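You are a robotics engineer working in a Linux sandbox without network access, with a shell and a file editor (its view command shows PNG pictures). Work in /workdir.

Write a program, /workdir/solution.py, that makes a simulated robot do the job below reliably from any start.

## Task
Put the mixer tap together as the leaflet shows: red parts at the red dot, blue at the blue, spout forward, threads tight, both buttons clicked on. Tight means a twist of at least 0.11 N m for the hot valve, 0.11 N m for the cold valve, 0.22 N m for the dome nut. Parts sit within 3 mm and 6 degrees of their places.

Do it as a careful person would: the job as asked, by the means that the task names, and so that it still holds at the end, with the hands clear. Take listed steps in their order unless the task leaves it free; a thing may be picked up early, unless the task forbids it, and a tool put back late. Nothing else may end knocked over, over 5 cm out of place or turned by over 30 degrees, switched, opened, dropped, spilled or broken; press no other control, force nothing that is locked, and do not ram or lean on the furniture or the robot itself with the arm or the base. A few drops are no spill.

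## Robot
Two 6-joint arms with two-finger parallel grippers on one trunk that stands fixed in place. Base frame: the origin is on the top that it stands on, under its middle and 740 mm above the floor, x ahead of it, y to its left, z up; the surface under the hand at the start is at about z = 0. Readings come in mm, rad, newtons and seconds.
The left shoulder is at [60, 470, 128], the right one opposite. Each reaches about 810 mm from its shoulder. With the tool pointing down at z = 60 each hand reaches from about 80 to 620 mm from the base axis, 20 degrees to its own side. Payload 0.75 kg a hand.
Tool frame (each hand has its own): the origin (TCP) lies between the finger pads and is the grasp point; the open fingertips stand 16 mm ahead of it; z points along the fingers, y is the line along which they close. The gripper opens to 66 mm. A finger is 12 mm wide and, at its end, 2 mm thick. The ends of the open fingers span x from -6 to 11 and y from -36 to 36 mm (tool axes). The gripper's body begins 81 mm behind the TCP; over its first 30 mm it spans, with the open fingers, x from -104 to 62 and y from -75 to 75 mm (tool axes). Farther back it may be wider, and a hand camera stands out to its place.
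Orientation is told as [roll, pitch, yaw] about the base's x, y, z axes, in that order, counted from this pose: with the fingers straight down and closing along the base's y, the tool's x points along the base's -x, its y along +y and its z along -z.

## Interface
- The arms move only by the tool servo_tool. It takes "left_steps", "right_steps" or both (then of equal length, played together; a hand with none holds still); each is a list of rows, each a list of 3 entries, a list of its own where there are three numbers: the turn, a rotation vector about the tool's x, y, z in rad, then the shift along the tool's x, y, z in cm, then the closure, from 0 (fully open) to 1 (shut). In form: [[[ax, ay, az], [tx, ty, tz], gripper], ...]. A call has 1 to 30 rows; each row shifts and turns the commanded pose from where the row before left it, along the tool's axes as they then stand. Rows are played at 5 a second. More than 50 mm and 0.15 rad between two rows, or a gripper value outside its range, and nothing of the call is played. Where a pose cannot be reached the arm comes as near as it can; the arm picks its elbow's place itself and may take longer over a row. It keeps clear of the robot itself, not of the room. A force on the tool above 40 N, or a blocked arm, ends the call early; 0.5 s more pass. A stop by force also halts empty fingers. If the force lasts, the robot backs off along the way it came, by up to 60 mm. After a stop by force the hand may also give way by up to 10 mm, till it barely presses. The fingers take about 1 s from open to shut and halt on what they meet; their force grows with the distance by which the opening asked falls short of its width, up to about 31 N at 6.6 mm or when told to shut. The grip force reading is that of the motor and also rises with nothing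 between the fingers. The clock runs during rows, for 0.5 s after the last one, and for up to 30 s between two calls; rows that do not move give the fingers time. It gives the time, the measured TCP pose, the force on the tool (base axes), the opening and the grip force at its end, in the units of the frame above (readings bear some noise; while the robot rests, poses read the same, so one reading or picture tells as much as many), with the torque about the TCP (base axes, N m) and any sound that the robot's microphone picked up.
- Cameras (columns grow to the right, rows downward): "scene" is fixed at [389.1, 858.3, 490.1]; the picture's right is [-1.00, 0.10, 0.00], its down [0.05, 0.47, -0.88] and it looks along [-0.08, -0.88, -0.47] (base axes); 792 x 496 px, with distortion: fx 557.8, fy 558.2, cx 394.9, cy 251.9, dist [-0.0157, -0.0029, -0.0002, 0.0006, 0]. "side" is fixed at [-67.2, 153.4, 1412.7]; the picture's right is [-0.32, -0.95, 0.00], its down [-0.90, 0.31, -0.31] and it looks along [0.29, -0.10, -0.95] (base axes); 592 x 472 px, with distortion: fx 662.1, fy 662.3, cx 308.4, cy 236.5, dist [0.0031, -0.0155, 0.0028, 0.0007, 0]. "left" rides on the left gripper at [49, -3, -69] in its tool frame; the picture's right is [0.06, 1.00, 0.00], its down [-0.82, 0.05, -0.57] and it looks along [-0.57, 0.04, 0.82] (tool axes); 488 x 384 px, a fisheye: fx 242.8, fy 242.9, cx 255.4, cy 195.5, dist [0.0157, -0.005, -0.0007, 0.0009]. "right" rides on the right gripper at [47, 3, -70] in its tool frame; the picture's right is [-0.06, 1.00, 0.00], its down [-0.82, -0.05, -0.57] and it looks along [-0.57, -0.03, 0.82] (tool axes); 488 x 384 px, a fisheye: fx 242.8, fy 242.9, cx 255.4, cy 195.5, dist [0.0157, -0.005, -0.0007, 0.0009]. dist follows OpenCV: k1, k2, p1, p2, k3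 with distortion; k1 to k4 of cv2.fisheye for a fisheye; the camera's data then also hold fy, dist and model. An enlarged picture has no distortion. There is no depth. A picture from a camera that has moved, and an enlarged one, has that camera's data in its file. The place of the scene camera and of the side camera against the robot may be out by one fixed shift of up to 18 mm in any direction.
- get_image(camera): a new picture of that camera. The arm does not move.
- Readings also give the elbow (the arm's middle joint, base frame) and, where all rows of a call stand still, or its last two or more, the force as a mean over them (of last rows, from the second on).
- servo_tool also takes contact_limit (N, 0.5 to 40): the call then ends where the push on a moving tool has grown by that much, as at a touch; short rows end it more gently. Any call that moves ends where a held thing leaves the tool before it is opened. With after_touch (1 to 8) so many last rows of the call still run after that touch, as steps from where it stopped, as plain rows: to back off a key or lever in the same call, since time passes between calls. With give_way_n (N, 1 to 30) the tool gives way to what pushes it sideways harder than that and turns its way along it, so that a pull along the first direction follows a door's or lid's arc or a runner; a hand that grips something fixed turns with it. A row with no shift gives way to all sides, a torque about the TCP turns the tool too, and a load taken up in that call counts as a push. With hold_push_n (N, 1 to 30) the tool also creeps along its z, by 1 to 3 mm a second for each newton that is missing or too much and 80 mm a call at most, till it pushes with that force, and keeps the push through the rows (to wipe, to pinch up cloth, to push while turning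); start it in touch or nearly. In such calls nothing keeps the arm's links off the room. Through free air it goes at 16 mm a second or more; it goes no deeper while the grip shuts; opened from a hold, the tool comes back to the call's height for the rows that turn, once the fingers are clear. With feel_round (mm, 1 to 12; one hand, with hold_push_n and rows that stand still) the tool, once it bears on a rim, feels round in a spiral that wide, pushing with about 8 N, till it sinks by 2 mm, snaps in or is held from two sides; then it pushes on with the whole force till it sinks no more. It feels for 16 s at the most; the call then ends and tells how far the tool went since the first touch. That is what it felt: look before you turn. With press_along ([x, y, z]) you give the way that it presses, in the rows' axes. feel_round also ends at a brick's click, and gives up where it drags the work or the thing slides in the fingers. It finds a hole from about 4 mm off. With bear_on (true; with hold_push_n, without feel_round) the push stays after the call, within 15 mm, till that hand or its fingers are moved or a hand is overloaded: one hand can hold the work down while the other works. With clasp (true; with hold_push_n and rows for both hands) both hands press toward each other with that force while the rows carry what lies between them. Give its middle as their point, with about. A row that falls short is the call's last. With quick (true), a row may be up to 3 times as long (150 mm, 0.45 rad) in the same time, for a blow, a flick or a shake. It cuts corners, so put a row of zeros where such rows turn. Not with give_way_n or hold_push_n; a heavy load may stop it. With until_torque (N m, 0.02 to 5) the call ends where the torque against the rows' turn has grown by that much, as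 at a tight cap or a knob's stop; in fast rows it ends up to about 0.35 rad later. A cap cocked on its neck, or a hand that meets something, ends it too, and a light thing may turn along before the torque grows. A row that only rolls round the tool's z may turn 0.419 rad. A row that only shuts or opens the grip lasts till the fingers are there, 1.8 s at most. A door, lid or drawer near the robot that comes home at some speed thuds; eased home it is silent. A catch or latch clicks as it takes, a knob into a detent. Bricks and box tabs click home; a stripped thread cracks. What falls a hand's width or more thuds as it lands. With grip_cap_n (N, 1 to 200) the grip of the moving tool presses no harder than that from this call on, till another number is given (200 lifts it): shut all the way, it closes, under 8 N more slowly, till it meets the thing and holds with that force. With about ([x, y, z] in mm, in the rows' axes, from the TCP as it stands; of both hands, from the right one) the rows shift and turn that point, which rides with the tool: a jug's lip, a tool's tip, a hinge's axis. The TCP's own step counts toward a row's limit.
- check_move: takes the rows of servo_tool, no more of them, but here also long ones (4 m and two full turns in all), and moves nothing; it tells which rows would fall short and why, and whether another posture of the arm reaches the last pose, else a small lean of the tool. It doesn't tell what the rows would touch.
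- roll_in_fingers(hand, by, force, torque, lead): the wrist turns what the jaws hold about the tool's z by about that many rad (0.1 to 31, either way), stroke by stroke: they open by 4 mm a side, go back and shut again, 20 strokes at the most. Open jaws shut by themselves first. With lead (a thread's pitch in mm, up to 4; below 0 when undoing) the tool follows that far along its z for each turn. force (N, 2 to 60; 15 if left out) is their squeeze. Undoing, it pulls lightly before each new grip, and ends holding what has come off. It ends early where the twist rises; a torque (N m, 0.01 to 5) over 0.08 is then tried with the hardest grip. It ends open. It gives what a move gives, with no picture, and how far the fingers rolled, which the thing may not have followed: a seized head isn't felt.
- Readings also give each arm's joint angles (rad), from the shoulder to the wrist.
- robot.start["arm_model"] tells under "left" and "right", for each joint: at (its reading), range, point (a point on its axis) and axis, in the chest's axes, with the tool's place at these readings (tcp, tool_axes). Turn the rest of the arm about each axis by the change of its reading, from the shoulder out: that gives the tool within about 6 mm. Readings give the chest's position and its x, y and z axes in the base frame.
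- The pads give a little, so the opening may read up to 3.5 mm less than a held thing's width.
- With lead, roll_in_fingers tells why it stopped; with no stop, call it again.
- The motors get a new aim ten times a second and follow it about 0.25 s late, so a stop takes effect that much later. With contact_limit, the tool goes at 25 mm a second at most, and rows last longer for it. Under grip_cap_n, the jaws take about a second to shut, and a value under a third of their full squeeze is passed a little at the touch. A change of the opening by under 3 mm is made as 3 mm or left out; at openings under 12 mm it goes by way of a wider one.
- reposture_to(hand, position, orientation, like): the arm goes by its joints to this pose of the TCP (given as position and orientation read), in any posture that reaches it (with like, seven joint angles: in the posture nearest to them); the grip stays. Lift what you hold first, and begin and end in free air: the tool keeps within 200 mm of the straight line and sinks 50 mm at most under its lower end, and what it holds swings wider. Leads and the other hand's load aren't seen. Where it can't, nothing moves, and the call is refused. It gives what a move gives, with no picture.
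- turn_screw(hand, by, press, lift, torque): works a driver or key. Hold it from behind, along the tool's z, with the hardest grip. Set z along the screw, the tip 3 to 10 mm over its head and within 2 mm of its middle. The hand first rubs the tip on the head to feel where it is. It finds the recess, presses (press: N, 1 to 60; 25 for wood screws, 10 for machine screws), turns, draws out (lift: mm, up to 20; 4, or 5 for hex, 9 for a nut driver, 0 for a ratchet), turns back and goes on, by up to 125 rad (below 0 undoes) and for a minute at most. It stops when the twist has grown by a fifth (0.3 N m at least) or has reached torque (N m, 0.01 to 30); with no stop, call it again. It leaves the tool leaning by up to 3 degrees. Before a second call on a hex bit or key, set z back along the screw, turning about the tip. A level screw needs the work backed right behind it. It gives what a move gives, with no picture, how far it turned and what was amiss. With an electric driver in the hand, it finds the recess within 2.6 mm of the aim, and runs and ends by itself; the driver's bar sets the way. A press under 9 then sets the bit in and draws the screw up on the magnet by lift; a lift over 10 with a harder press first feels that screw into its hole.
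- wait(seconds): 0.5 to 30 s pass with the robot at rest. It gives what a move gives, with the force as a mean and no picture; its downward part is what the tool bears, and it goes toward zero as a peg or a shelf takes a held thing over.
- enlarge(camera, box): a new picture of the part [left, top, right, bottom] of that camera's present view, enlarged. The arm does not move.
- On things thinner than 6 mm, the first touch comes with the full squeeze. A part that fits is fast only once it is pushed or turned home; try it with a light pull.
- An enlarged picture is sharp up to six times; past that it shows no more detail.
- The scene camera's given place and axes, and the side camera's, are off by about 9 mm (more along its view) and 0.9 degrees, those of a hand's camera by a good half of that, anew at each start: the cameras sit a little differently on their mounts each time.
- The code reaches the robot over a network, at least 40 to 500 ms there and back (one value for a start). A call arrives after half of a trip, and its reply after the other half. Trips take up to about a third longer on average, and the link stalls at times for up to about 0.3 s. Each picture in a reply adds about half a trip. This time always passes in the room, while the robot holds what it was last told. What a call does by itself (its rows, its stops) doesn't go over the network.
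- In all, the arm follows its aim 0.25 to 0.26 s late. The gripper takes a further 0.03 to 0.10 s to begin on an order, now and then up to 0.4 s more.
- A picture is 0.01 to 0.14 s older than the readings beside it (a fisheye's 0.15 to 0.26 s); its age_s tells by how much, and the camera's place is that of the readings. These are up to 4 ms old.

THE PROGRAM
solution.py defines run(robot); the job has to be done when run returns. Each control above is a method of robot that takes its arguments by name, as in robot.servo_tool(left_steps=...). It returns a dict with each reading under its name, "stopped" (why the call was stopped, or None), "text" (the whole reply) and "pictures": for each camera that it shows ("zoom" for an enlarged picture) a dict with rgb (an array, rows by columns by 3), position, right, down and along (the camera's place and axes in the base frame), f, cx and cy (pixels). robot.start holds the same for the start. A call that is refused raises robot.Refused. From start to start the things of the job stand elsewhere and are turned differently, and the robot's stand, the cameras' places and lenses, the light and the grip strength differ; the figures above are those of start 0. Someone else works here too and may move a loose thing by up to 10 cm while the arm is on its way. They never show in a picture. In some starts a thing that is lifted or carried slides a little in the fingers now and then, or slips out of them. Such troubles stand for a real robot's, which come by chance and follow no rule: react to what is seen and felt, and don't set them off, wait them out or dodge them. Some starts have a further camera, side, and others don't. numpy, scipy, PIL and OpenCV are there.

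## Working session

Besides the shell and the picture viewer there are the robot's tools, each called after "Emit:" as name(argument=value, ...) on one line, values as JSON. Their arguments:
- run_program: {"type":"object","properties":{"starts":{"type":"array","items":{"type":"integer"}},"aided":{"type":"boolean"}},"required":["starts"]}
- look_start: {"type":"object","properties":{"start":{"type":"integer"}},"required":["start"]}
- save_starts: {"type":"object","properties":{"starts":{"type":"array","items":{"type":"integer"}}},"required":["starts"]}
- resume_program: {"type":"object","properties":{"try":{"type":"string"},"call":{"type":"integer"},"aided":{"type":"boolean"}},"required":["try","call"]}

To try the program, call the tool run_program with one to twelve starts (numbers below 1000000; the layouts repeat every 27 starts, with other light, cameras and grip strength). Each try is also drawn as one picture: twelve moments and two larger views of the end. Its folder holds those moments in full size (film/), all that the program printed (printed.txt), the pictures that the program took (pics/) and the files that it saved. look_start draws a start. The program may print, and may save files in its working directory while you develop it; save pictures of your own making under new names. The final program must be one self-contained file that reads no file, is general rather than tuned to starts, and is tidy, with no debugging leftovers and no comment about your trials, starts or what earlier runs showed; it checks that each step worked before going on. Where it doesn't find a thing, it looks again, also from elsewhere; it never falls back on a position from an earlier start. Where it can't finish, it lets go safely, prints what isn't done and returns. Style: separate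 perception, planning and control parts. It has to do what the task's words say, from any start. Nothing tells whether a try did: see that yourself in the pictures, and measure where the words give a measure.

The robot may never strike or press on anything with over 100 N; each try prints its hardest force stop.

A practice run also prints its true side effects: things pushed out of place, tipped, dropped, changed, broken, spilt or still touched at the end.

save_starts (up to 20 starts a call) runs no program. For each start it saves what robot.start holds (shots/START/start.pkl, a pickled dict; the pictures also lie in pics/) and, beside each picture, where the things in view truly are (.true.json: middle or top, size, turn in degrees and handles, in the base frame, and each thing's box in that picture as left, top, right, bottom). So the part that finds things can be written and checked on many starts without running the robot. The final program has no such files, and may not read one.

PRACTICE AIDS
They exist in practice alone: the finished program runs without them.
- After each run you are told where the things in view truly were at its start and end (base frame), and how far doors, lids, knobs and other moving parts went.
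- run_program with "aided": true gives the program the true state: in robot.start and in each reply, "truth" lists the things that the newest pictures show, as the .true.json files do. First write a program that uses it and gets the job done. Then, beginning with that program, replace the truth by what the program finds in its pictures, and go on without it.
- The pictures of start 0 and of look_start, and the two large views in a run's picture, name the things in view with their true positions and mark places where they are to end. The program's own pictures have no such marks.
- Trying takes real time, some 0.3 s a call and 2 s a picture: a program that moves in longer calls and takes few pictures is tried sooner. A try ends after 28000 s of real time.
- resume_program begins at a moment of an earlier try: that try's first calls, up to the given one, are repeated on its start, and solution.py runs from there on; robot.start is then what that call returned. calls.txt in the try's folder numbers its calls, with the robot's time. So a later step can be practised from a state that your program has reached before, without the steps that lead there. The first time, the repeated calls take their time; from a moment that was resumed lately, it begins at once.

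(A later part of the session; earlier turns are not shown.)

```bash
cd /workdir && cat src/c_models.py src/d_find.py | head -420
```

```text
# ======================================================================================
# Perception: what the things look like (mm; a part's origin is the middle of its foot)
# ======================================================================================

PORT_X, PORT_Z, COLLAR_Z, POST_Z, DOT_Y, DOT_Z = 90.0, 81.4, 74.4, 135.0, -43.0, 37.5
BOARD_Z, BOARD_HALF = 8.0, np.array([160.0, 120.0])
LEAFLET_WIDTH = 420.0
SLEEVE = 38.0  # the height of the spout's sleeve
TIP = 16.0  # the fingertips' lead over the TCP
FULL_OPENING = 66.0


def body_shape():
    """The red dot lies at -x, the blue one at +x, both on the front side, -y."""
    shape = Shape(2.5)
    shape.hull(box_corners((-139.5, 139.5), (-59.5, 59.5), (0, 35.3)))
    shape.hull(box_corners((-114, 114), (-24, 24), (30, 59)))
    for side in (-1, 1):
        shape.line((-130, side * 59.8, 35.6), (130, side * 59.8, 35.6), (0, side, 1), 0.7, 60)
        shape.line((side * 139.8, -52, 35.6), (side * 139.8, 52, 35.6), (side, 0, 1), 0.7, 24)
        shape.circle(10.95, DOT_Z, shift(side * PORT_X, DOT_Y), weight=1.5)
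        port = shift(side * PORT_X)
        shape.lathe([(18.95, 61), (18.95, PORT_Z)], port, [1], bore=10.1).mouth(11.85, PORT_Z, 10.4, 1.6, port)
    shape.lathe([(21, 61), (21, COLLAR_Z)], rims=[1])
    shape.lathe([(13.3, COLLAR_Z), (13.3, POST_Z - 1), (12, POST_Z)], rims=[1, 2], bore=8.1).mouth(9.45, POST_Z, 8.4, 1.1)
    for z in (85.5, 108.4):
        shape.circle(13.6, z, outward=(1, 0))
    return shape


def finger_corners(opening, side):
    gap = opening / 2
    corners = [(-3, 0, TIP), (7.1, 0, TIP), (-3, 1.5, TIP), (7.1, 1.5, TIP), (16.1, 22, -30), (-20, 22, -30),
               (-29, 7.4, -55), (26, 7.4, -52), (-29, 27, -55), (26, 27, -52), (-20, 27, -81), (20, 27, -81),
               (-20, 8, -81), (20, 8, -81)]
    return np.array([(x, side * (gap + y), z) for x, y, z in corners])


def fingers_shape(opening):
    """The two fingers in the tool's frame, with the edges that the hand's camera sees against the room."""
    shape = Shape()
    for side in (-1, 1):
        corners = finger_corners(opening, side)
        shape.line(corners[3], corners[4], (1, side, 0), 1, 30)
        shape.line(corners[0], corners[6], (-1, -side, 0), 1, 40)
        shape.line(corners[0] + EX, corners[1] - EX, EZ, 1.5, 8)
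    return shape


def fingers_screen(opening):
    shape = Shape()
    for side in (-1, 1):
        corners = finger_corners(opening, side)
        grown = corners + 0.5 * np.sign(corners - corners[:4].mean(0))
        shape.hull(grown[:7]).hull(np.vstack([grown[4:], [(12, side * (opening / 2 + 3), -12)]]))
    return shape


def hand_shape(opening):
    """All of the hand that could touch something."""
    shape = Shape()
    for side in (-1, 1):
        corners = finger_corners(opening, side)
        shape.hull(corners[:8]).hull(corners[4:])
    shape.hull(box_corners((-22, 22), (-78, 78), (-112, -81)))
    shape.hull(box_corners((20, 63), (-20, 20), (-112, -73)))
    shape.hull(box_corners((-120, -20), (-24, 24), (-145, -91)))
    return shape.hull(box_corners((-35, 35), (-35, 35), (-230, -112)))


def board_shape(side):
    """The mat on the robot's left (side 1) or right, with its cups and pegs; x runs away from the robot."""
    shape = Shape(6.0).hull(box_corners((-160, 160), (-120, 120), (0, BOARD_Z - 0.3)))
    for sign in (-1, 1):
        shape.line((-148, sign * 120, BOARD_Z), (148, sign * 120, BOARD_Z), (0, sign, 1))
        shape.line((sign * 160, -108, BOARD_Z), (sign * 160, 108, BOARD_Z), (sign, 0, 1))
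    for x, y, radius, top in FIXTURES[side]:
        shape.include(Shape(3.0).lathe([(radius, BOARD_Z), (radius, top)], rims=[1]), shift(x, y))
    return shape


def leaflet_shape(depth=140.0):
    """The sheet leans back along x from the middle of its lower edge."""
    half, top = LEAFLET_WIDTH / 2, np.array([depth, 0, 262.0])
    shape = Shape(6.0).hull(np.vstack([box_corners((0.5, 195), (-half, half), (0,)), top + half * EY, top - half * EY]))
    for side in (-1, 1):
        shape.line((0, side * half, 0), top + side * half * EY, (-1, side, 1))
    return shape.line((0, -half, 0), (0, half, 0), (-1, 0, 1))


def capped(profile, hollow, groove=None, hole=None):
    """A turned part with a hollow of this radius in its foot."""
    shape = Shape(1.0).lathe(profile).circle(hollow, 0, outward=(0, -1), weight=1.5)
    if groove:
        shape.circle(np.interp(groove, *np.transpose(profile)[::-1]), groove, outward=(1, 0), weight=0.6)
    if hole:
        shape.circle(hole, profile[-1][1], weight=1.5)
    return shape


def ring_shape():
    shape = Shape(1.0).lathe([(20, 0), (20, 4.5)], bore=13.7).mouth(15.05, 4.5, 14.0, 0.75)
    return shape.circle(14.0, 0.75, outward=(-2, -0.5)).circle(15.05, 0, outward=(0, -1))


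def valve_shape():
    shape = Shape(1.0).lathe([(8.3, 0), (9.7, 1.2), (9.7, 11), (9.7, 19.8)], rims=[0, 1, 2])
    shape.prism([level(np.pi / 6 + k * np.pi / 3)[:2] * 12.7 for k in range(6)], 19.8, 31.8)
    return shape.lathe([(7.9, 31.8), (7.9, 37.8)]).lathe([(3.95, 37.8), (3.95, 73), (3, 74)], rims=[0, 2])


def check_valve_shape():
    shape = Shape(1.0).lathe([(6.8, 0), (8, 1.2), (8, 45.9), (7, 47)], weight=0.7)
    for z in (8.1, 10.5, 36.5, 38.9):
        shape.circle(8.15, z, outward=(1, 0))
    return shape


def handle_shape():
    shape = capped([(11, 0), (11, 19), (10, 20)], 4.5, hole=4.5)
    arm = [(4.7, 10.5), (3.4, 19), (5.45, 22.8), (5.45, 27), (2, 29.5)]
    for k in range(4):
        shape.lathe(arm, along(level(k * np.pi / 2), (0, 0, 12)), rims=())
    return shape


def spout_shape():
    """The sleeve stands on the origin and the spout points along x."""
    shape = Shape(1.5).lathe([(20, 0), (20, SLEEVE)], bore=13.9).mouth(14.7, SLEEVE, 14.2, 0.5)
    shape.circle(16, 0, outward=(0, -1))
    bends = [(20, 0, 17.3), (58, 0, 17.3), (116, 0, 77), (147, 0, 77)]
    for a, b in zip(bends, bends[1:]):
        shape.rod(a, b, 8.4)
    return shape.rod((150, 0, 74), (150, 0, 56), 8.4).lathe([(10.5, 35), (10.5, 56)], shift(150))


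class Kind:
    """A sort of part. It looks the same after a turn of 360 / folds degrees; no folds means that it is round.

    stances: the ways in which it can lie, each a turn and the number of headings to try it in.
    sure, least: the share of its outline that has to show, and the number of points on it.
    paint, pale: the share of it that has to show its colour, and how far glare may weaken that colour.
    marks: the points of it that catch the eye."""

    def __init__(self, name, shape, stances, sure, least, folds=0, paint=0.0, pale=1.0, marks=None):
        self.name, self.shape, self.folds = name, shape, folds
        self.sure, self.least, self.paint, self.pale = sure, least, paint, pale
        self.cloud = shape.cloud(4.0)
        self.centre = (self.cloud.min(0) + self.cloud.max(0)) / 2 * [folds == 1, 0, 1]
        self.size = np.linalg.norm(self.cloud - self.centre, axis=1).max()
        self.marks = np.array(marks or [self.centre], float)
        self.rests = [self.resting(about_z(2 * np.pi * k / count) @ rot(vector))
                      for vector, count in stances for k in range(count)]

    def like(self, pose, other):
        """Of the poses that put the part in the same place as this one, the one that is turned most like the other."""
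        spin = heading((inverse(pose) @ other)[:3, 0])
        return pose @ turn(EZ * (spin - wrap(spin, 2 * np.pi / self.folds) if self.folds else spin))

    def resting(self, rotation):
        """The pose with this turn, its middle over the origin and its lowest point at height zero."""
        return frame(rotation, np.r_[-(rotation @ self.centre)[:2], -(self.cloud @ rotation[2]).min()])


UPRIGHT, LEANING, LYING, UPTURNED = (0, 0, 0), (0, 0.33, 0), (0, np.pi / 2, 0), (0, np.pi, 0)
CAP_STANCES = [(UPRIGHT, 1), (LEANING, 8), (LYING, 16), (UPTURNED, 1)]
SPOUT_STANCES = [(UPRIGHT, 32), *(((roll, 0.25, 0), 32) for roll in (0, 0.28, -0.28)), ((1.5, 0, 0), 32), ((-1.5, 0, 0), 32)]
FIXTURES = {1: [(20, -60, 14.5, 20), (-43, 40, 12.5, 20), (105, 36, 17, 16)],
            -1: [(20, 60, 14.5, 20), (35, -80, 13, 20), (-115, -80, 9, 42), (105, -36, 17, 16)]}
BODY = body_shape()
LEAFLET = leaflet_shape()
BOARDS = {side: board_shape(side) for side in FIXTURES}
MAST = (5, 0, 110), (-125, 0, 500)  # the ends of the pole that leans back from the robot's trunk
VALVE = Kind("valve", valve_shape(), [(UPRIGHT, 5), (LYING, 24)], 0.55, 100, 6, 0.08, marks=[(0, 0, 18), (0, 0, 55)])
CHECK_VALVE = Kind("check valve", check_valve_shape(), [(UPRIGHT, 1), (LYING, 24)], 0.55, 70, paint=0.3)
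RING = Kind("ring", ring_shape(), [(UPRIGHT, 1), (LEANING, 8)], 0.68, 130)
SPOUT = Kind("spout", spout_shape(), SPOUT_STANCES, 0.52, 200, 1, marks=[(0, 0, 19), (75, 0, 35), (140, 0, 65)])
NUT = Kind("nut", capped([(20.05, 0), (20.05, 29), (15, 34)], 14.5, 26.3), CAP_STANCES, 0.62, 110)
SHROUD = Kind("shroud", capped([(19, 0), (18.05, 24), (15, 27)], 15, 19.4, 4.6), CAP_STANCES, 0.62, 110)
HANDLE = Kind("handle", handle_shape(), [(UPRIGHT, 7), (UPTURNED, 7)], 0.45, 90, 4)
BUTTON = Kind("button", capped([(9, 0), (9, 10.9), (7, 12.9)], 4.5, 6.0), CAP_STANCES + [((0, 0.65, 0), 8)], 0.62, 50,
              paint=0.45, pale=0.7)
# ======================================================================================
# Perception: finding things in a picture
# ======================================================================================

COLOURS = {"red": (0, 0.25), "green": (1, 0.08), "blue": (2, 0.135)}  # channel, and its least lead over the others


def colour_mask(picture, colour, pale=1.0):
    channel, lead = COLOURS[colour]
    rgb = cv2.GaussianBlur(picture.rgb.astype(np.float32), (0, 0), 0.8)
    return rgb[..., channel] - np.delete(rgb, channel, 2).max(2) > pale * lead * (rgb.sum(2) + DARK)


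def colour_share(picture, colour, points, pale):
    """The share of these points that show the colour."""
    pixels = picture.pixels(points)
    pixels = pixels[picture.contains(pixels)].round().astype(int)
    return float(colour_mask(picture, colour, pale)[pixels[:, 1], pixels[:, 0]].mean()) if len(pixels) else 0.0


def blobs(mask, least):
    """The pixels of each patch in a mask, the largest first."""
    count, labels, stats, _ = cv2.connectedComponentsWithStats(mask.astype(np.uint8))
    order = [k for k in np.argsort(-stats[:, cv2.CC_STAT_AREA]) if k and stats[k, cv2.CC_STAT_AREA] >= least]
    return [np.argwhere(labels == k)[:, ::-1].astype(float) for k in order[:12]]


def shortlist(picture, guesses, reach, count, shrink, screens=()):
    """Swings each guess, a shape and a pose, about the camera by up to reach pixels till it meets most edges.

    Gives the best ones as (index of the guess, pose)."""
    maps, reach, eye = picture.directions(shrink), int(reach / shrink) + 1, shift(*picture.pose[:3, 3])
    found = []
    for index, (shape, pose) in enumerate(guesses):
        contour = Contour(picture, shape, pose, screens, 300)
        if len(contour.points) < 10:
            continue
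        scores = slide(maps, (contour.pixels + 0.5) / shrink - 0.5, contour.normals, contour.weights, reach)
        middle = contour.pixels.mean(0)
        found += [(value, index, middle, (place - reach) * shrink) for value, place in peaks(scores, 2, 2)]
    best = []
    for _, index, middle, offset in sorted(found, key=lambda entry: -entry[0])[:count]:
        before, after = picture.rays([middle, middle + offset])
        best.append((index, eye @ turn(np.cross(before, after)) @ inverse(eye) @ guesses[index][1]))
    return best


def best_fit(picture, shape, poses, prior, reach, count=3, sigmas=(4, 2, 1), screens=(), shrink=2):
    """The best fit of a shape near any of these poses."""
    starts = [pose for _, pose in shortlist(picture, [(shape, pose) for pose in poses], reach, count, shrink, screens)]
    fits = [fit_shape([picture], shape, pose, prior, sigmas, screens) for pose in (poses[0], *starts)]
    return max(fits, key=lambda fit: fit.merit)


def spun(pose, count, centre=(0, 0, 0)):
    """The pose turned in equal steps about the upright line through a point."""
    return [shift(*centre) @ turn(EZ * 2 * np.pi * k / count) @ inverse(shift(*centre)) @ pose for k in range(count)]


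def find_body(picture, shape=BODY):
    """Looks for the tap body round each red or blue spot that could be one of its dots."""
    poses = []
    for colour, x in (("red", -PORT_X), ("blue", PORT_X)):
        for pixels in blobs(colour_mask(picture, colour), 12):
            spot = picture.on_plane(pixels, DOT_Z)
            if norm(spot.std(0)) < 18 and norm(spot.mean(0)) < 900:
                poses += spun(shift(*(spot.mean(0) - [x, DOT_Y, DOT_Z])), 36, spot.mean(0))
    starts = shortlist(picture, [(shape, pose) for pose in poses], 6, 8, 2)
    fits = [fit_shape([picture], shape, pose, firmness(40, 10), (6, 4, 2, 1)) for _, pose in starts]
    return max(fits, key=lambda fit: fit.merit, default=Fit(np.eye(4)))


def painted(picture, kind, colour, pose):
    """Whether a part at this pose shows the colour that it should have."""
    points = apply(pose, kind.cloud * [0.7, 0.7, 0.9] + kind.centre * 0.1)
    points = points[~picture.screen.hides(points, picture.pose[:3, 3])]
    return colour is None or colour_share(picture, colour, points, kind.pale) > kind.paint


def fit_part(picture, kind, starts, prior, screens=()):
    """The best fit from these starts, tried again from close by in case it has caught on a highlight or a shadow."""
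    centre, axes = apply(starts[0], kind.centre), picture.pose[:3, :3]
    sigmas = np.maximum(np.array([2, 1, 0.5, 0.3]) * picture.scale(centre), 1)
    fit, anchor = max(((fit_shape([picture], kind.shape, pose, prior, sigmas, screens), pose) for pose in starts),
                      key=lambda pair: pair[0].merit)
    for step in np.vstack([np.eye(6), -np.eye(6)]) * [1.5, 1.5, 3, 0.15, 0.15, 0.05]:
        centre = apply(fit.pose, kind.centre)
        pose = frame(rot(axes @ step[3:]), centre + axes @ step[:3]) @ shift(*-centre) @ fit.pose
        fit = max(fit, fit_shape([picture], kind.shape, pose, prior, sigmas[1:], screens, anchor), key=lambda f: f.merit)
    return fit


def find_part(picture, kind, colour, point, reach, settle, screens=()):
    """The best fit of such a part lying within reach mm of the point; settle lets a pose down on the ground."""
    scale, eye = picture.scale(point), picture.pose[:3, 3]

    def behind(pose, mark, aim):
        for _ in range(2):
            here = apply(pose, mark)
            pose = settle(kind, moved(pose, eye + (aim - eye) * (here[2] - eye[2]) / (aim[2] - eye[2]) - here))
        return pose

    if colour and colour_mask(picture, colour, kind.pale).sum() < 40 * scale ** 2:
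        return Fit(np.eye(4))
    poses = [behind(rest, mark, point) for rest in kind.rests for mark in kind.marks]
    found = shortlist(picture, [(kind.shape, pose) for pose in poses], reach * scale, 8, max(2, round(scale)), screens)
    starts = [behind(poses[index], kind.centre, apply(swung, kind.centre)) for index, swung in found]
    starts = [pose for pose in starts if painted(picture, kind, colour, pose)]
    return fit_part(picture, kind, starts, firmness((10, 10, 2), (6, 6, 15)), screens) if starts else Fit(np.eye(4))


def refind_part(picture, kind, poses, prior, reach, screens=()):
    """The best fit of a part within reach mm of any of these poses."""
    scale = picture.scale(apply(poses[0], kind.centre))
    found = shortlist(picture, [(kind.shape, pose) for pose in poses], reach * scale, 5, max(2, round(scale * 0.7)), screens)
    starts = [moved(poses[index], apply(swung, kind.centre) - apply(poses[index], kind.centre)) for index, swung in found]
    return fit_part(picture, kind, [poses[0], *starts], prior, screens)


def slide_part(picture, kind, poses, screens):
    """The best fit of a part that can only slide along and turn about the upright axis of these poses."""
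    sigmas = np.maximum(np.array([1, 0.5, 0.3]) * picture.scale(poses[0][:3, 3]), 1)
    prior = firmness((0.15, 0.15, 3), (1, 1, 10))
    return max((fit_shape([picture], kind.shape, pose, prior, sigmas, screens) for pose in poses), key=lambda fit: fit.merit)


def fit_tap(whole, close, tap, body, screens=()):
    """The body's pose from a whole picture and an enlarged one, taken from the same place."""
    prior = firmness(3, 0.7)
    fit = fit_shape([whole], tap, body, prior, (4, 2, 1), screens)
    if fit.score < 0.62:
        poses = [flat(body) @ turn(EZ * by) for by in np.radians([0, -4, 4, -8, 8, -13, 13, -18, 18])]
        wide = best_fit(whole, tap, poses, firmness((15, 15, 2), (0.7, 0.7, 6)), 45, 6, screens=screens)
        if wide.merit > 1.05 * fit.merit:
            fit, body = wide, wide.pose
    return fit_shape([whole, close], tap, fit.pose, prior, (3, 1.5, 1), screens, body)


def fit_fingers(picture, opening, tool):
    """Where the hand's own fingers lie in its picture."""
    screen, picture.screen = picture.screen, None
    sight = unit(picture.pose[:3, 3] - tool[:3, 3])
    fits = [fit_shape([picture], fingers_shape(opening), moved(tool, far * sight + aside * tool[:3, 1]),
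                      firmness(8, 1), (10, 6, 3, 1.5, 1), anchor=tool) for far in (-8, 8) for aside in (-3, 3)]
    picture.screen = screen
    return max(fits, key=lambda fit: fit.score)


def find_board(pictures, side):
    """Looks for this side's mat round the middle of the largest blue-grey patch."""
    patches = []
    for picture in pictures:
        red, green, blue = cv2.split(cv2.GaussianBlur(picture.rgb.astype(np.float32), (0, 0), 1.5))
        mask = (blue - red > 0.03 * (red + green + blue)) & (green > red) & (green > 0.2 * np.median(green))
        for pixels in blobs(mask, 2000):
            points = picture.on_plane(pixels[::7], BOARD_Z)
            if norm(points.mean(0)) < 700 and points[:, 1].mean() * side > 0:
                patches.append((len(pixels), picture, points))
    if not patches:
        return Fit(np.eye(4))
    _, picture, points = max(patches, key=lambda patch: patch[0])
    (x, y), _, angle = cv2.minAreaRect(points[:, :2].astype(np.float32))
    poses = spun(frame(about_z(np.radians(angle)), (x, y, 0)), 4, (x, y, 0))
    prior = firmness((20, 20, 4), (0.7, 0.7, 10))
    fits = [best_fit(picture, BOARDS[side], [pose], prior, 20, 2, (6, 3, 1.5, 1)) for pose in poses]
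    return max(fits, key=lambda fit: fit.merit)


def find_leaflet(pictures):
    """The leaflet stands across the far side of the table and faces the robot."""
    prior = firmness((15, 25, 1), (0.2, 0.2, 3))
    fits = [fit_shape(pictures, LEAFLET, shift(x, y), prior, (10, 6, 3, 2))
            for x in range(480, 661, 20) for y in range(-140, 141, 35)]
    return max(fits, key=lambda fit: fit.merit)


class Foreground:
    """What a picture from above shows on the wood and the mats beside the things that are known."""

    STEP = 2

    def __init__(self, picture, mats, known):
        self.picture = picture
        tones = picture.tones(0.7)[::self.STEP, ::self.STEP]
        self.pixels = np.indices(tones.shape[:2])[::-1].transpose(1, 2, 0) * self.STEP
        self.points = picture.on_plane(self.pixels, BOARD_Z + 0.5)
        x, y = self.points[..., 0], self.points[..., 1]
        self.open = ((np.linalg.norm((self.pixels - picture.centre) / picture.focal, axis=2) < 0.95)
                     & (x > -20) & (x < 680) & (np.abs(y) < 640))
        for shape, pose in [(picture.screen, np.eye(4)), *known]:
            self.cover(shape, pose)
        inside = np.full(x.shape, -1e3)
        for pose in mats:
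            inside = np.maximum(inside, (BOARD_HALF - np.abs(apply(inverse(pose), self.points)[..., :2])).min(2))
        wood, mat = self._unlike(tones, inside < -3, 0.5), self._unlike(tones, inside > 3, 0.0)
        self.strength = np.where(inside < -8, wood, np.where(inside > 8, mat, np.minimum(wood, mat) - 0.4)).clip(0)

    def _unlike(self, tones, region, darkest):
        """From 0 to 1, how unlike each pixel is to the surface that fills the region."""
        region = region & self.open
        if region.sum() < 50:
            return np.ones(region.shape, np.float32)
        light = tones[..., 0] + DARK
        values = np.dstack([tones[..., 1:] / light[..., None], np.log(light)])
        usual = np.median(values[region], axis=0)
        weights = (region & (np.linalg.norm(values[..., :2] - usual[:2], axis=2) < 0.2)).astype(np.float32)
        local = cv2.GaussianBlur((values - usual) * weights[..., None], (0, 0), 7)
        off = values - usual - local / (cv2.GaussianBlur(weights, (0, 0), 7)[..., None] + 0.02)
        unlike = np.maximum((np.linalg.norm(off[..., :2], axis=2) - 0.14) / 0.14, (off[..., 2] - 0.22) / 0.15)
        return np.maximum(unlike, (darkest - np.exp(off[..., 2])) / 0.12).clip(0, 1)

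    def cover(self, shape, pose):
        back = inverse(pose)
        hidden = np.zeros(self.open.shape, np.uint8)
        hidden[self.open] = shape.hides(apply(back, self.points[self.open]), apply(back, self.picture.pose[:3, 3]))
        self.open &= cv2.dilate(hidden, np.ones((5, 5), np.uint8)) == 0

    def strike(self, point, radius):
        eye = self.picture.pose[:3, 3]
        self.open &= np.linalg.norm(np.cross(unit(self.points - eye), point - eye), axis=2) > radius

    def spots(self):
        """The places that stand out, as (strength, point), the plainest first."""
        salience = cv2.GaussianBlur((self.strength * self.open).astype(np.float32), (0, 0), 2.5)
        return [(value, self.picture.on_plane(place * self.STEP, 20.0))
                for value, place in peaks(salience, 30, 4) if value > 0.13]
```

```bash
cd /workdir && ls runs/037_start25 runs/037_start25/film; grep -n -i -E "trying|giving|hot button" runs/037_start25/log.txt | head -50
```

```text
runs/037_start25:
calls.txt
film
film.png
fits
log.pkl
log.txt
pics
printed.txt
solution.py

runs/037_start25/film:
00_0s.png
01_52s.png
02_111s.png
03_164s.png
04_259s.png
05_413s.png
06_638s.png
07_842s.png
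08_1045s.png
09_1220s.png
10_1503s.png
11_1801s.png
325:[393 723s] PRINT Trying again: dropped
370:[441 799s] PRINT Trying again: dropped
491:[592 1043s] PRINT Trying again: dropped
539:[646 1143s] PRINT Trying again: the hot handle is not where it was
574:[688 1212s] inspect [195.9 148.4  20. ] -> ('hot button', array([198.8, 148.3,   9. ]), 90) ['button 0.68 80', 'handle 0.16 51', 'button 0.00 0']
596:[711 1251s] PRINT Trying again: the cold handle does not go on
618:[733 1278s] ===== install hot button real 1891
619:[733 1278s] PRINT Trying again: no hand can take the hot button to its place
621:[734 1282s] ===== install hot button real 1894
622:[734 1282s] == locate hot button [198.8 148.3   9. ]
625:[738 1289s] inspect [199.1 143.5  20. ] -> ('hot button', array([199.2, 148.3,   8.3]), 90) ['button 0.69 87', 'button 0.00 0']
626:[738 1289s] PRINT Trying again: no hand can take the hot button to its place
629:[741 1294s] ===== install hot button real 1907
630:[741 1294s] == locate hot button [199.2 148.3   8.3]
639:[751 1309s] inspect [195.7 143.6  20. ] -> ('hot button', array([197.2, 149.9,   8.8]), 91) ['button 0.68 88', 'button 0.00 0']
640:[751 1309s] PRINT Trying again: no hand can take the hot button to its place
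643:[754 1314s] ===== install hot button real 1930
644:[754 1314s] == locate hot button [197.2 149.9   8.8]
656:[774 1375s] inspect [202.3 151.4  20. ] -> ('hot button', array([197.5, 150.8,   9.5]), 89) ['button 0.84 84', 'button 0.00 0']
657:[774 1375s] PRINT Trying again: no hand can take the hot button to its place
659:[775 1378s] ===== install hot button real 1996
660:[775 1378s] == locate hot button [197.5 150.8   9.5]
698:[818 1472s] inspect [194.2 149.   20. ] -> ('hot button', array([199. , 147. ,   8.8]), 90) ['button 0.71 90', 'button 0.00 0']
702:[821 1481s] PRINT Trying again: no hand can take the hot button to its place
704:[822 1484s] ===== install hot button real 2108
705:[822 1484s] == locate hot button [199.  147.    8.8]
706:[822 1484s] PRINT Trying again: the hot button is not to be found
708:[823 1485s] ===== install hot button real 2109
709:[823 1485s] == locate hot button [199.  147.    8.8]
713:[828 1497s] inspect [197.1 141.7  20. ] -> ('hot button', array([199. , 148.2,   8.9]), 90) ['button 0.71 88', 'button 0.00 0']
714:[828 1497s] PRINT Trying again: no hand can take the hot button to its place
717:[831 1503s] ===== install hot button real 2127
718:[831 1503s] == locate hot button [199.  148.2   8.9]
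727:[841 1517s] inspect [196.9 143.1  20. ] -> ('hot button', array([197.3, 149.6,   8.3]), 89) ['button 0.71 89', 'button 0.00 0']
728:[841 1517s] PRINT Trying again: no hand can take the hot button to its place
731:[844 1523s] ===== install hot button real 2149
732:[844 1523s] == locate hot button [197.3 149.6   8.3]
744:[864 1584s] inspect [201.1 151.9  20. ] -> ('hot button', array([197.7, 150.7,   9.4]), 89) ['button 0.85 85', 'button 0.00 0']
745:[864 1584s] PRINT Trying again: no hand can take the hot button to its place
747:[865 1587s] ===== install hot button real 2213
748:[865 1587s] == locate hot button [197.7 150.7   9.4]
786:[908 1679s] inspect [196.2 149.3  20. ] -> ('hot button', array([198.5, 146.8,   8.8]), 90) ['button 0.70 89', 'button 0.00 0']
790:[911 1688s] PRINT Trying again: no hand can take the hot button to its place
792:[912 1690s] ===== install hot button real 2315
793:[912 1690s] == locate hot button [198.5 146.8   8.8]
794:[912 1690s] PRINT Trying again: the hot button is not to be found
796:[913 1692s] ===== install hot button real 2316
797:[913 1692s] == locate hot button [198.5 146.8   8.8]
801:[918 1704s] inspect [197.8 142.8  20. ] -> ('hot button', array([199. , 148.3,   8.4]), 90) ['button 0.69 86', 'button 0.00 0']
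802:[918 1704s] PRINT Trying again: no hand can take the hot button to its place
```

```bash
cd /workdir && grep -n -E "hot button|=====|body|PRINT" runs/037_start25/log.txt | head -70 | cut -c1-200; ls runs/037_start25/fits | sed -n 1,400p | grep -E "^0(68|73)" 
```

```text
1:[1 0s]   body found [438.5 -29.4] -115
107:[132 282s]   body found [212.4   0.9] -114
108:[132 282s] ===== install hot valve real 371
172:[215 427s] ===== install cold valve real 564
239:[301 574s] ===== install check valve real 762
264:[329 617s] ===== install lower glide ring real 819
288:[356 658s] ===== install spout real 877
314:[381 703s] ===== install upper glide ring real 934
324:[393 723s] PRINT DROP upper glide ring [ 482. -383.   53.]
325:[393 723s] PRINT Trying again: dropped
328:[396 727s] ===== install upper glide ring real 959
357:[428 774s] ===== install dome nut real 1020
369:[441 799s] PRINT DROP dome nut [310.  69. 156.]
370:[441 799s] PRINT Trying again: dropped
373:[444 803s] ===== install dome nut real 1051
455:[555 984s] ===== install hot shroud real 1421
479:[582 1023s] ===== install cold shroud real 1490
490:[592 1043s] PRINT DROP cold shroud [ 377. -216.   43.]
491:[592 1043s] PRINT Trying again: dropped
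494:[595 1047s] ===== install cold shroud real 1513
534:[643 1132s] ===== install hot handle real 1641
539:[646 1143s] PRINT Trying again: the hot handle is not where it was
542:[649 1147s] ===== install hot handle real 1654
569:[683 1199s] ===== install cold handle real 1757
574:[688 1212s] inspect [195.9 148.4  20. ] -> ('hot button', array([198.8, 148.3,   9. ]), 90) ['button 0.68 80', 'handle 0.16 51', 'button 0.00 0']
596:[711 1251s] PRINT Trying again: the cold handle does not go on
598:[713 1254s] ===== install cold handle real 1831
618:[733 1278s] ===== install hot button real 1891
619:[733 1278s] PRINT Trying again: no hand can take the hot button to its place
621:[734 1282s] ===== install hot button real 1894
622:[734 1282s] == locate hot button [198.8 148.3   9. ]
625:[738 1289s] inspect [199.1 143.5  20. ] -> ('hot button', array([199.2, 148.3,   8.3]), 90) ['button 0.69 87', 'button 0.00 0']
626:[738 1289s] PRINT Trying again: no hand can take the hot button to its place
629:[741 1294s] ===== install hot button real 1907
630:[741 1294s] == locate hot button [199.2 148.3   8.3]
639:[751 1309s] inspect [195.7 143.6  20. ] -> ('hot button', array([197.2, 149.9,   8.8]), 91) ['button 0.68 88', 'button 0.00 0']
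640:[751 1309s] PRINT Trying again: no hand can take the hot button to its place
643:[754 1314s] ===== install hot button real 1930
644:[754 1314s] == locate hot button [197.2 149.9   8.8]
656:[774 1375s] inspect [202.3 151.4  20. ] -> ('hot button', array([197.5, 150.8,   9.5]), 89) ['button 0.84 84', 'button 0.00 0']
657:[774 1375s] PRINT Trying again: no hand can take the hot button to its place
659:[775 1378s] ===== install hot button real 1996
660:[775 1378s] == locate hot button [197.5 150.8   9.5]
698:[818 1472s] inspect [194.2 149.   20. ] -> ('hot button', array([199. , 147. ,   8.8]), 90) ['button 0.71 90', 'button 0.00 0']
702:[821 1481s] PRINT Trying again: no hand can take the hot button to its place
704:[822 1484s] ===== install hot button real 2108
705:[822 1484s] == locate hot button [199.  147.    8.8]
706:[822 1484s] PRINT Trying again: the hot button is not to be found
708:[823 1485s] ===== install hot button real 2109
709:[823 1485s] == locate hot button [199.  147.    8.8]
713:[828 1497s] inspect [197.1 141.7  20. ] -> ('hot button', array([199. , 148.2,   8.9]), 90) ['button 0.71 88', 'button 0.00 0']
714:[828 1497s] PRINT Trying again: no hand can take the hot button to its place
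717:[831 1503s] ===== install hot button real 2127
718:[831 1503s] == locate hot button [199.  148.2   8.9]
727:[841 1517s] inspect [196.9 143.1  20. ] -> ('hot button', array([197.3, 149.6,   8.3]), 89) ['button 0.71 89', 'button 0.00 0']
728:[841 1517s] PRINT Trying again: no hand can take the hot button to its place
731:[844 1523s] ===== install hot button real 2149
732:[844 1523s] == locate hot button [197.3 149.6   8.3]
744:[864 1584s] inspect [201.1 151.9  20. ] -> ('hot button', array([197.7, 150.7,   9.4]), 89) ['button 0.85 85', 'button 0.00 0']
745:[864 1584s] PRINT Trying again: no hand can take the hot button to its place
747:[865 1587s] ===== install hot button real 2213
748:[865 1587s] == locate hot button [197.7 150.7   9.4]
786:[908 1679s] inspect [196.2 149.3  20. ] -> ('hot button', array([198.5, 146.8,   8.8]), 90) ['button 0.70 89', 'button 0.00 0']
790:[911 1688s] PRINT Trying again: no hand can take the hot button to its place
792:[912 1690s] ===== install hot button real 2315
793:[912 1690s] == locate hot button [198.5 146.8   8.8]
794:[912 1690s] PRINT Trying again: the hot button is not to be found
796:[913 1692s] ===== install hot button real 2316
797:[913 1692s] == locate hot button [198.5 146.8   8.8]
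801:[918 1704s] inspect [197.8 142.8  20. ] -> ('hot button', array([199. , 148.3,   8.4]), 90) ['button 0.69 86', 'button 0.00 0']
0683_slide_handle.jpg
0683_tap.jpg
0688_button.jpg
0733_slide_handle.jpg
0733_tap.jpg
0738_button.jpg
```

View /workdir/runs/037_start25/film.png

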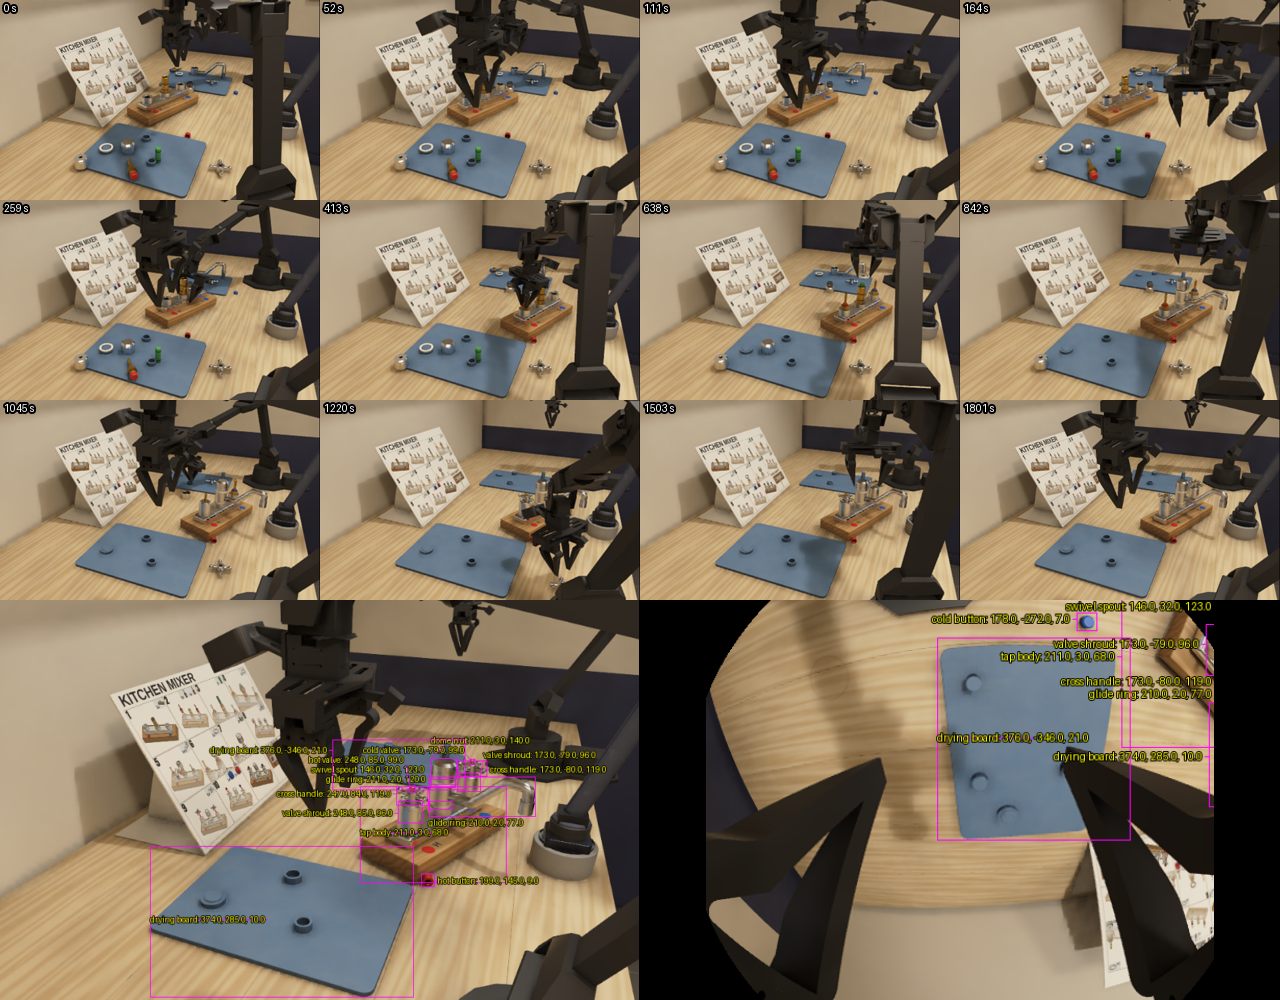

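```bash
cd /workdir && sed -n 1,110p runs/037_start25/log.txt | cut -c1-220; ls runs/037_start25/fits | head -70
```

```text
[1 0s]   body found [438.5 -29.4] -115
[2 6s]    sweep r 20 off [-0.6 -1.3 -1.6 -0.  -0.1 -0.2] mrad [-5. -5.  9. -0. -6. -2.]
[3 8s]    sweep l 10 off [-1.  -0.9 -1.4  0.2 -0.  -0.1] mrad [ 4.  1.  3. -2. -2.  1.]
[5 12s]    sweep l 11 off [ 0.8 -0.6 -1.7  0.1  0.1  0.2] mrad [-0.  4. -1.  0. -2.  3.]
[7 16s]    sweep l 13 off [ 1.4 -0.9 -1.7  0.3 -0.1  0. ] mrad [ 1.  8. -9. -5.  2.  2.]
[9 21s]    sweep l 21 off [-0.2  0.6  0.2 -0.1 -0.2 -0.1] mrad [ 0. -8. 13. -2. -8. -2.]
[11 26s]    sweep l 22 off [-0.3  0.2 -3.7  0.3  0.3 -0. ] mrad [-0.  2.  7.  2. -2. -0.]
[14 35s]    sweep l 31 off [ 0.6 -0.7  1.3 -0.2  0.1 -0.3] mrad [-1.  4. -7.  3.  5. -5.]
[15 39s]    sweep r 18 off [ 0.4 -0.5 -0.3  0.2  0.1 -0.1] mrad [-3. -1.  3.  4. -3. -1.]
[17 43s]    sweep r 12 off [ 0.   0.7 -0.7  0.1  0.1 -0.1] mrad [-0.  2. -2.  3. -0.  2.]
[19 47s]    sweep r 13 off [ 2.1  0.8  1.6  0.4 -0.2 -0.2] mrad [-3.  3. -9. -0. -3.  1.]
[21 52s]    sweep r 21 off [ 0.3 -0.1  0.3  0.2 -0.2  0.2] mrad [-0. -5.  6. -1. -7. -3.]
[23 58s]    sweep r 21 off [ 0.3 -0.4 -4.3 -0.7  0.5  0.1] mrad [-0. 10. -6. -2. 11.  0.]
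[25 65s]    sweep r 27 off [-0.3  0.9  1.2 -0.2  0.   0. ] mrad [ 7.  1. -5. -3.  5.  6.]
[26 68s]    sweep l 14 off [ 1.5 -0.5 -0.8  0.1  0.2 -0. ] mrad [-5.  7. -2.  1.  1. -5.]
[28 72s]    sweep l 13 off [ 0.9  1.3 -1.8 -0.1  0.3  0.2] mrad [-6.  2.  4.  3. -2. -3.]
[30 75s]    sweep l 10 off [-2.6  0.1  0.9  0.3  0.2 -0.1] mrad [ 3. -6.  7. -4.  4.  1.]
[32 80s]    sweep l 20 off [ 0.7 -0.1 -0.2 -0.1 -0.2  0.2] mrad [-0.  0.  1.  0. -4.  3.]
[33 84s]    sweep r 14 off [ 0.9  1.3 -0.9 -0.3  0.2  0. ] mrad [ 2.  8. -3. -1.  0.  1.]
[35 87s]    sweep r 13 off [-0.9  1.   0.  -0.   0.2 -0. ] mrad [ 3.  1. -1.  2.  4.  4.]
[37 90s]    sweep r 11 off [-0.8 -1.1  0.6 -0.   0.1 -0.1] mrad [-2. -4.  4. -0.  1.  0.]
[38 90s]   furniture 3 [array([373.1, 285.1]), array([ 377.2, -346.6]), array([571.6,   1.4])]
[39 98s]    sweep r 15 off [ 0.6 -0.2  0.7 -0.  -0.  -0.3] mrad [-1.  1. -3. -0.  2.  4.]
[41 98s] inspect [ 375.8 -209.8   20. ] -> ('hot shroud', array([ 377.7, -215.7,    5.7]), 16) ['shroud 0.73 241', 'spout 0.33 138', 'ring 0.26 96']
[42 105s]    sweep r 11 off [ 0.9  0.4 -1.5 -0.1 -0.3  0.4] mrad [ 4.  1.  4. -5. -9. -3.]
[44 105s] inspect [ 306.6 -334.5   20. ] -> ('hot handle', array([ 302.6, -333.9,    6.4]), 1) ['handle 0.68 227', 'spout 0.34 131', 'ring 0.20 70']
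[45 111s]    sweep r 8 off [-1.7  0.3  0.2  0.   0.  -0.2] mrad [ 1. -5.  4.  1.  2.  5.]
[47 111s] inspect [ 331.7 -434.9   20. ] -> ('spout', array([ 412.4, -424.8,    3.2]), 2) ['spout 0.72 281', 'nut 0.46 128', 'shroud 0.37 68']
[48 117s]    sweep r 12 off [-2.  -0.2 -1.4  0.3  0.  -0.4] mrad [-3. -7. 14.  6. -8.  4.]
[49 117s] inspect [ 479.8 -386.8   20. ] -> ('lower glide ring', array([ 482.1, -380.9,   15.7]), 0) ['ring 0.83 307', 'shroud 0.41 128', 'nut 0.41 116']
[50 121s]    sweep r 6 off [ 0.5  0.3  0.6  0.  -0.1  0.4] mrad [ 1.  0. -3. -0. -0. -6.]
[51 121s] inspect [ 522.2 -422.3   20. ] -> ('cold valve', array([ 539.2, -405. ,   18. ]), 89) ['valve 0.82 247', 'ring 0.20 72', 'shroud 0.20 65']
[52 128s]    sweep r 22 off [ 1.6 -0.5  0.6  0.1 -0.1 -0.1] mrad [-7.  0. -2. -1.  0. -6.]
[53 128s] inspect [ 179.6 -275.1   20. ] -> ('cold button', array([ 181.3, -272.9,   -0.5]), 0) ['button 0.84 110', 'shroud 0.41 83', 'valve 0.32 54']
[54 134s]    sweep r 15 off [ 2.8 -0.4 -0.8 -0.2  0.5 -0.1] mrad [-3. 14. -7. -1.  2. -2.]
[55 138s]    sweep l 17 off [ 0.2 -0.8 -0.7  0.4  0.   0.1] mrad [ 2.  6. -5. -3.  4.  5.]
[56 138s] inspect [283.2 155.1  20. ] -> None ['nut 0.38 95', 'shroud 0.36 75', 'button 0.45 57']
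[57 144s]    sweep l 10 off [ 0.5  0.2 -0.3 -0.3  0.1 -0.3] mrad [ -5.   0.   1.   5.  -2. -11.]
[58 144s] inspect [319.6 307.4  20. ] -> ('check valve', array([322.5, 308.5,   8.2]), 0) ['check valve 0.81 137', 'handle 0.28 92', 'ring 0.26 91']
[59 147s]    sweep l 6 off [ 2.5  0.1 -0.8  0.3  0.  -0.1] mrad [-0.  9. -6. -4. -1. -1.]
[60 147s] inspect [360.3 380.9  20. ] -> ('hot valve', array([347.4, 401.1,  20.9]), 90) ['valve 0.83 243', 'shroud 0.38 80', 'nut 0.36 84']
[61 152s]    sweep l 8 off [-2.2  0.4 -1.  -0.   0.3  0.2] mrad [ 0. -3.  7.  3.  0.  3.]
[62 152s] inspect [418.1 296.4  20. ] -> ('dome nut', array([420.4, 299.3,   8.5]), 0) ['nut 0.81 241', 'shroud 0.41 119', 'ring 0.30 108']
[63 155s]    sweep l 5 off [-0.7 -0.   0.7  0.1 -0.1 -0.1] mrad [ 2. -3.  2. -2.  1.  0.]
[64 155s] inspect [466.9 330.7  20. ] -> ('upper glide ring', array([478.8, 322.4,  20.7]), 0) ['ring 0.86 315', 'nut 0.42 118', 'shroud 0.40 111']
[65 158s]    sweep l 5 off [-1.6  0.4  0.3 -0.2  0.1 -0.2] mrad [-2. -5.  7.  4. -1. -6.]
[66 158s] inspect [507.1 391.9  20. ] -> ('cold shroud', array([506.2, 403.5,   8.2]), 0) ['shroud 0.79 258', 'nut 0.49 148', 'ring 0.30 109']
[67 164s]    sweep l 22 off [ 0.9 -1.5  0.5 -0.1 -0.4  0.3] mrad [ 5.  3. -4. -6. -3. 11.]
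[68 164s] inspect [155.4 270.5  20. ] -> ('cold handle', array([157.7, 271. ,   0.4]), 1) ['handle 0.63 207', 'nut 0.20 64', 'shroud 0.22 52']
[69 170s]    sweep l 17 off [ 1.2 -1.7 -2.2 -0.   0.7 -0.1] mrad [ 4. 12. -1.  3.  1.  3.]
[70 175s]    sweep r 21 off [-0.1  1.7  3.6  0.3 -0.  -0.2] mrad [  2.   3. -17.   2.  11.   5.]
[71 175s] inspect [566.8 -81.7  20. ] -> None ['shroud 0.47 122', 'nut 0.44 126', 'handle 0.24 67']
[72 178s]    sweep r 5 off [ 1.7 -0.1  0.2 -0.1 -0.4  0.2] mrad [-0.  2. -4. -4. -3. -4.]
[73 178s] inspect [ 567.9 -192.2   20. ] -> None ['nut 0.33 78', 'shroud 0.35 72', 'ring 0.18 66']
[74 185s]    sweep r 23 off [-1.4 -0.6 -0.5 -0.5 -0.3  0.1] mrad [ 9. -6.  6. -7. -1.  9.]
[75 185s] inspect [ 170.8 -429.7   20. ] -> None ['shroud 0.36 77', 'nut 0.24 47', 'ring 0.09 33']
[76 188s]    sweep r 7 off [ 2.   1.1 -0.6 -0.1  0.7 -0.3] mrad [ 3. 15. -8.  0.  6.  9.]
[77 192s]    sweep l 14 off [-0.3 -0.4  0.3  0.3 -0.3 -0.2] mrad [ 4. -7.  4. -2. -4.  1.]
[78 192s] inspect [250.4 574.3  20. ] -> None ['shroud 0.39 85', 'nut 0.23 53', 'ring 0.14 51']
[79 194s]    sweep l 4 off [ 0.7  0.8 -1.  -0.2  0.3 -0.5] mrad [-1.  9. -3. -1.  1. -9.]
[80 194s] inspect [244.2 602.6  20. ] -> None ['shroud 0.39 87', 'nut 0.34 81', 'ring 0.15 52']
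[81 197s]    sweep l 4 off [-0.3 -0.  -0.9 -0.4  0.2  0.4] mrad [-4.  4.  0.  4.  2.  3.]
[82 197s] inspect [270.8 614.9  20. ] -> None ['nut 0.29 69', 'shroud 0.28 59', 'ring 0.16 59']
[83 200s]    sweep l 5 off [ 0.6  1.1 -1.4  0.1  0.1  0.1] mrad [-1.  5.  1. -3. -5.  2.]
[84 200s] inspect [300.5 574.8  20. ] -> None ['shroud 0.38 83', 'nut 0.30 73', 'handle 0.15 39']
[85 204s]    sweep l 5 off [ 1.  -0.5 -0.8 -0.2  0.  -0.2] mrad [ 1.  4. -1.  3. -2. -4.]
[86 204s] inspect [336.3 577.7  20. ] -> None ['shroud 0.36 83', 'nut 0.28 66', 'handle 0.12 39']
[87 206s]    sweep l 5 off [ 0.3  1.8  0.5  0.2 -0.2 -0.2] mrad [-4.  0. -2. -2. -3. -7.]
[88 206s] inspect [339.  619.6  20. ] -> None ['nut 0.31 74', 'shroud 0.32 68', 'handle 0.14 44']
[89 210s]    sweep l 4 off [-0.  -0.3  2.4  0.2 -0.2  0. ] mrad [ 2. -6. -3. -1.  3.  3.]
[90 210s] inspect [305.9 611.9  20. ] -> None ['nut 0.29 71', 'shroud 0.28 55', 'ring 0.17 62']
[91 213s]    sweep l 5 off [-1.4  0.5 -1.1  0.2 -0.   0.5] mrad [-3. -4.  7. -2. -4.  6.]
[92 213s] inspect [270.8 574.4  20. ] -> None ['shroud 0.44 95', 'nut 0.27 67', 'ring 0.13 47']
[93 216s]    sweep l 6 off [ 0.5  0.9  0.7  0.  -0.5 -0.4] mrad [ -8.  -3.  -1.   4.  -4. -15.]
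[94 216s] inspect [214.6 581.4  20. ] -> None ['nut 0.33 74', 'shroud 0.32 68', 'handle 0.17 46']
[95 219s]    sweep l 4 off [ 0.2  0.6  0.6 -0.1 -0.1  0.1] mrad [-6.  2. -3.  2.  1. -4.]
[96 219s] inspect [191.1 567.5  20. ] -> None ['nut 0.34 91', 'shroud 0.34 71', 'handle 0.18 48']
[97 222s]    sweep l 5 off [-0.5  0.3 -1.2 -0.4  0.6 -0. ] mrad [-1.  9. -0. -2.  3. -1.]
[98 222s] inspect [181.1 602.5  20. ] -> None ['nut 0.34 79', 'shroud 0.33 68', 'ring 0.16 59']
[99 225s]    sweep l 5 off [-0.1 -1.5 -1.8 -0.2  0.1  0.2] mrad [ 4. -0.  7.  2. -3.  8.]
[100 225s] inspect [175.3 570.6  20. ] -> None ['shroud 0.34 71', 'nut 0.32 74', 'ring 0.15 52']
[101 229s]    sweep l 9 off [-0.2 -0.3 -0.5  0.   0.4  0. ] mrad [ 3.  4. -1. -3.  4.  4.]
[102 229s] inspect [318.8 565.6  20. ] -> None ['shroud 0.34 71', 'nut 0.29 82', 'ring 0.14 49']
[103 232s]    sweep l 8 off [ 0.5 -0.4  1.1  0.2 -0.5 -0.5] mrad [ 1. -7.  1.  2. -3. -8.]
[104 232s] inspect [226.3 600.   20. ] -> None ['nut 0.33 76', 'shroud 0.27 60', 'ring 0.13 41']
[104 232s] == draw_in real 303
[105 238s]    sweep l 16 off [ 0.7 -0.2 -2.5  0.3  0.3  0.5] mrad [ 5.  5.  5. -4. -4. 12.]
[106 243s]    sweep r 22 off [-0.5  2.1  1.1  0.3 -0.3  0.2] mrad [ 3. -0. -1. -0. -5. -0.]
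[108 243s]    tap 0.74 393 [-0.3  0.5  0.5 -0.1 -0.   0.2] at [423.   -7.2   0.5]
[112 248s]   trim [ 0.  -0.7] r w66.0 F[-1.1, -0.9, 0.9]
[115 252s]   grip 0 r w51.8 F[-5.9, -7.6, 0.7]
[115 252s]   closed off by [-0.4  1.5 -1.9  0.1 -0.1 -0.1]
[116 254s]   drag [407.8 -16.8  61.8] r w52.0 F[21.9, 7.6, -0.8]
[117 256s]   drag [387.6 -20.5  60.9] r w51.9 F[21.1, 8.2, -0.9]
[118 258s]   drag [368.3 -25.4  60.3] r w52.0 F[21.4, 6.4, 1.7]
[119 259s]   drag [348.  -31.4  59.5] r w52.0 F[17.3, 5.7, -0.2]
[120 261s]   drag [339.3 -12.2  57.7] r w51.9 F[-1.7, -22.9, 0.6]
[121 263s]   drag [315.9 -15.5  58.1] r w52.0 F[18.8, 11.5, 0.0]
[122 264s]   drag [292.5 -23.5  57.9] r w52.0 F[18.5, 8.3, -0.7]
[123 266s]   drag [283.6  -5.4  58. ] r w52.0 F[1.4, -22.9, -0.1]
[124 268s]   drag [260.8 -11.6  58.4] r w52.0 F[16.3, 10.9, 0.2]
[125 270s]   drag [239.  -21.1  58.8] r w52.0 F[17.4, 9.2, 0.1]
[126 271s]   drag [229.4  -4.8  58.6] r w52.0 F[4.7, -23.5, 0.7]
[127 273s]   drag [206.7 -12.1  58.9] r w52.0 F[15.8, 13.9, -0.9]
[129 275s]   grip 62 r w61.8 F[0.1, -0.4, 0.7]
[131 282s]    sweep r 14 off [-1.4  0.3 -0.4  0.1  0.1  0.2] mrad [ 2. -2.  5.  3. -4. -0.]
[132 282s]   body found [212.4   0.9] -114
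[132 282s] ===== install hot valve real 371
[132 282s]  pick hot valve left at [347.4 401.1  20.9] tilt 90 hold (26, 6) lean 55 open 40
[133 288s]    sweep r 23 off [-0.7 -0.1  1.  -0.3 -0.3 -0.2] mrad [ 6. -4. -1. -6.  1.  8.]
0040_shroud.jpg
0043_handle.jpg
0047_spout.jpg
0049_ring.jpg
0051_valve.jpg
0053_button.jpg
0056_NO_nut.jpg
0058_check_valve.jpg
0060_valve.jpg
0062_nut.jpg
0064_ring.jpg
0066_shroud.jpg
0068_handle.jpg
0071_NO_shroud.jpg
0073_NO_nut.jpg
0075_NO_shroud.jpg
0078_NO_shroud.jpg
0080_NO_shroud.jpg
0082_NO_nut.jpg
0084_NO_shroud.jpg
0086_NO_shroud.jpg
0088_NO_nut.jpg
0090_NO_nut.jpg
0092_NO_shroud.jpg
0094_NO_nut.jpg
0096_NO_nut.jpg
0098_NO_nut.jpg
0100_NO_shroud.jpg
0102_NO_shroud.jpg
0104_NO_nut.jpg
0108_tap.jpg
0135_valve.jpg
0145_tap.jpg
0145_valve.jpg
0149_tap.jpg
0149_valve.jpg
0152_valve.jpg
0160_slide_valve.jpg
0160_tap.jpg
0162_valve.jpg
0165_valve.jpg
0178_valve.jpg
0187_valve.jpg
0196_valve.jpg
0215_slide_valve.jpg
0215_tap.jpg
0218_valve.jpg
0227_tap.jpg
0227_valve.jpg
0231_tap.jpg
0231_valve.jpg
0235_valve.jpg
0243_slide_valve.jpg
0243_tap.jpg
0245_valve.jpg
0248_valve.jpg
0258_valve.jpg
0270_valve.jpg
0281_valve.jpg
0301_slide_valve.jpg
0301_tap.jpg
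0304_check_valve.jpg
0314_check_valve.jpg
0314_tap.jpg
0318_check_valve.jpg
0318_tap.jpg
0321_check_valve.jpg
0329_slide_check_valve.jpg
0329_tap.jpg
0331_ring.jpg
```

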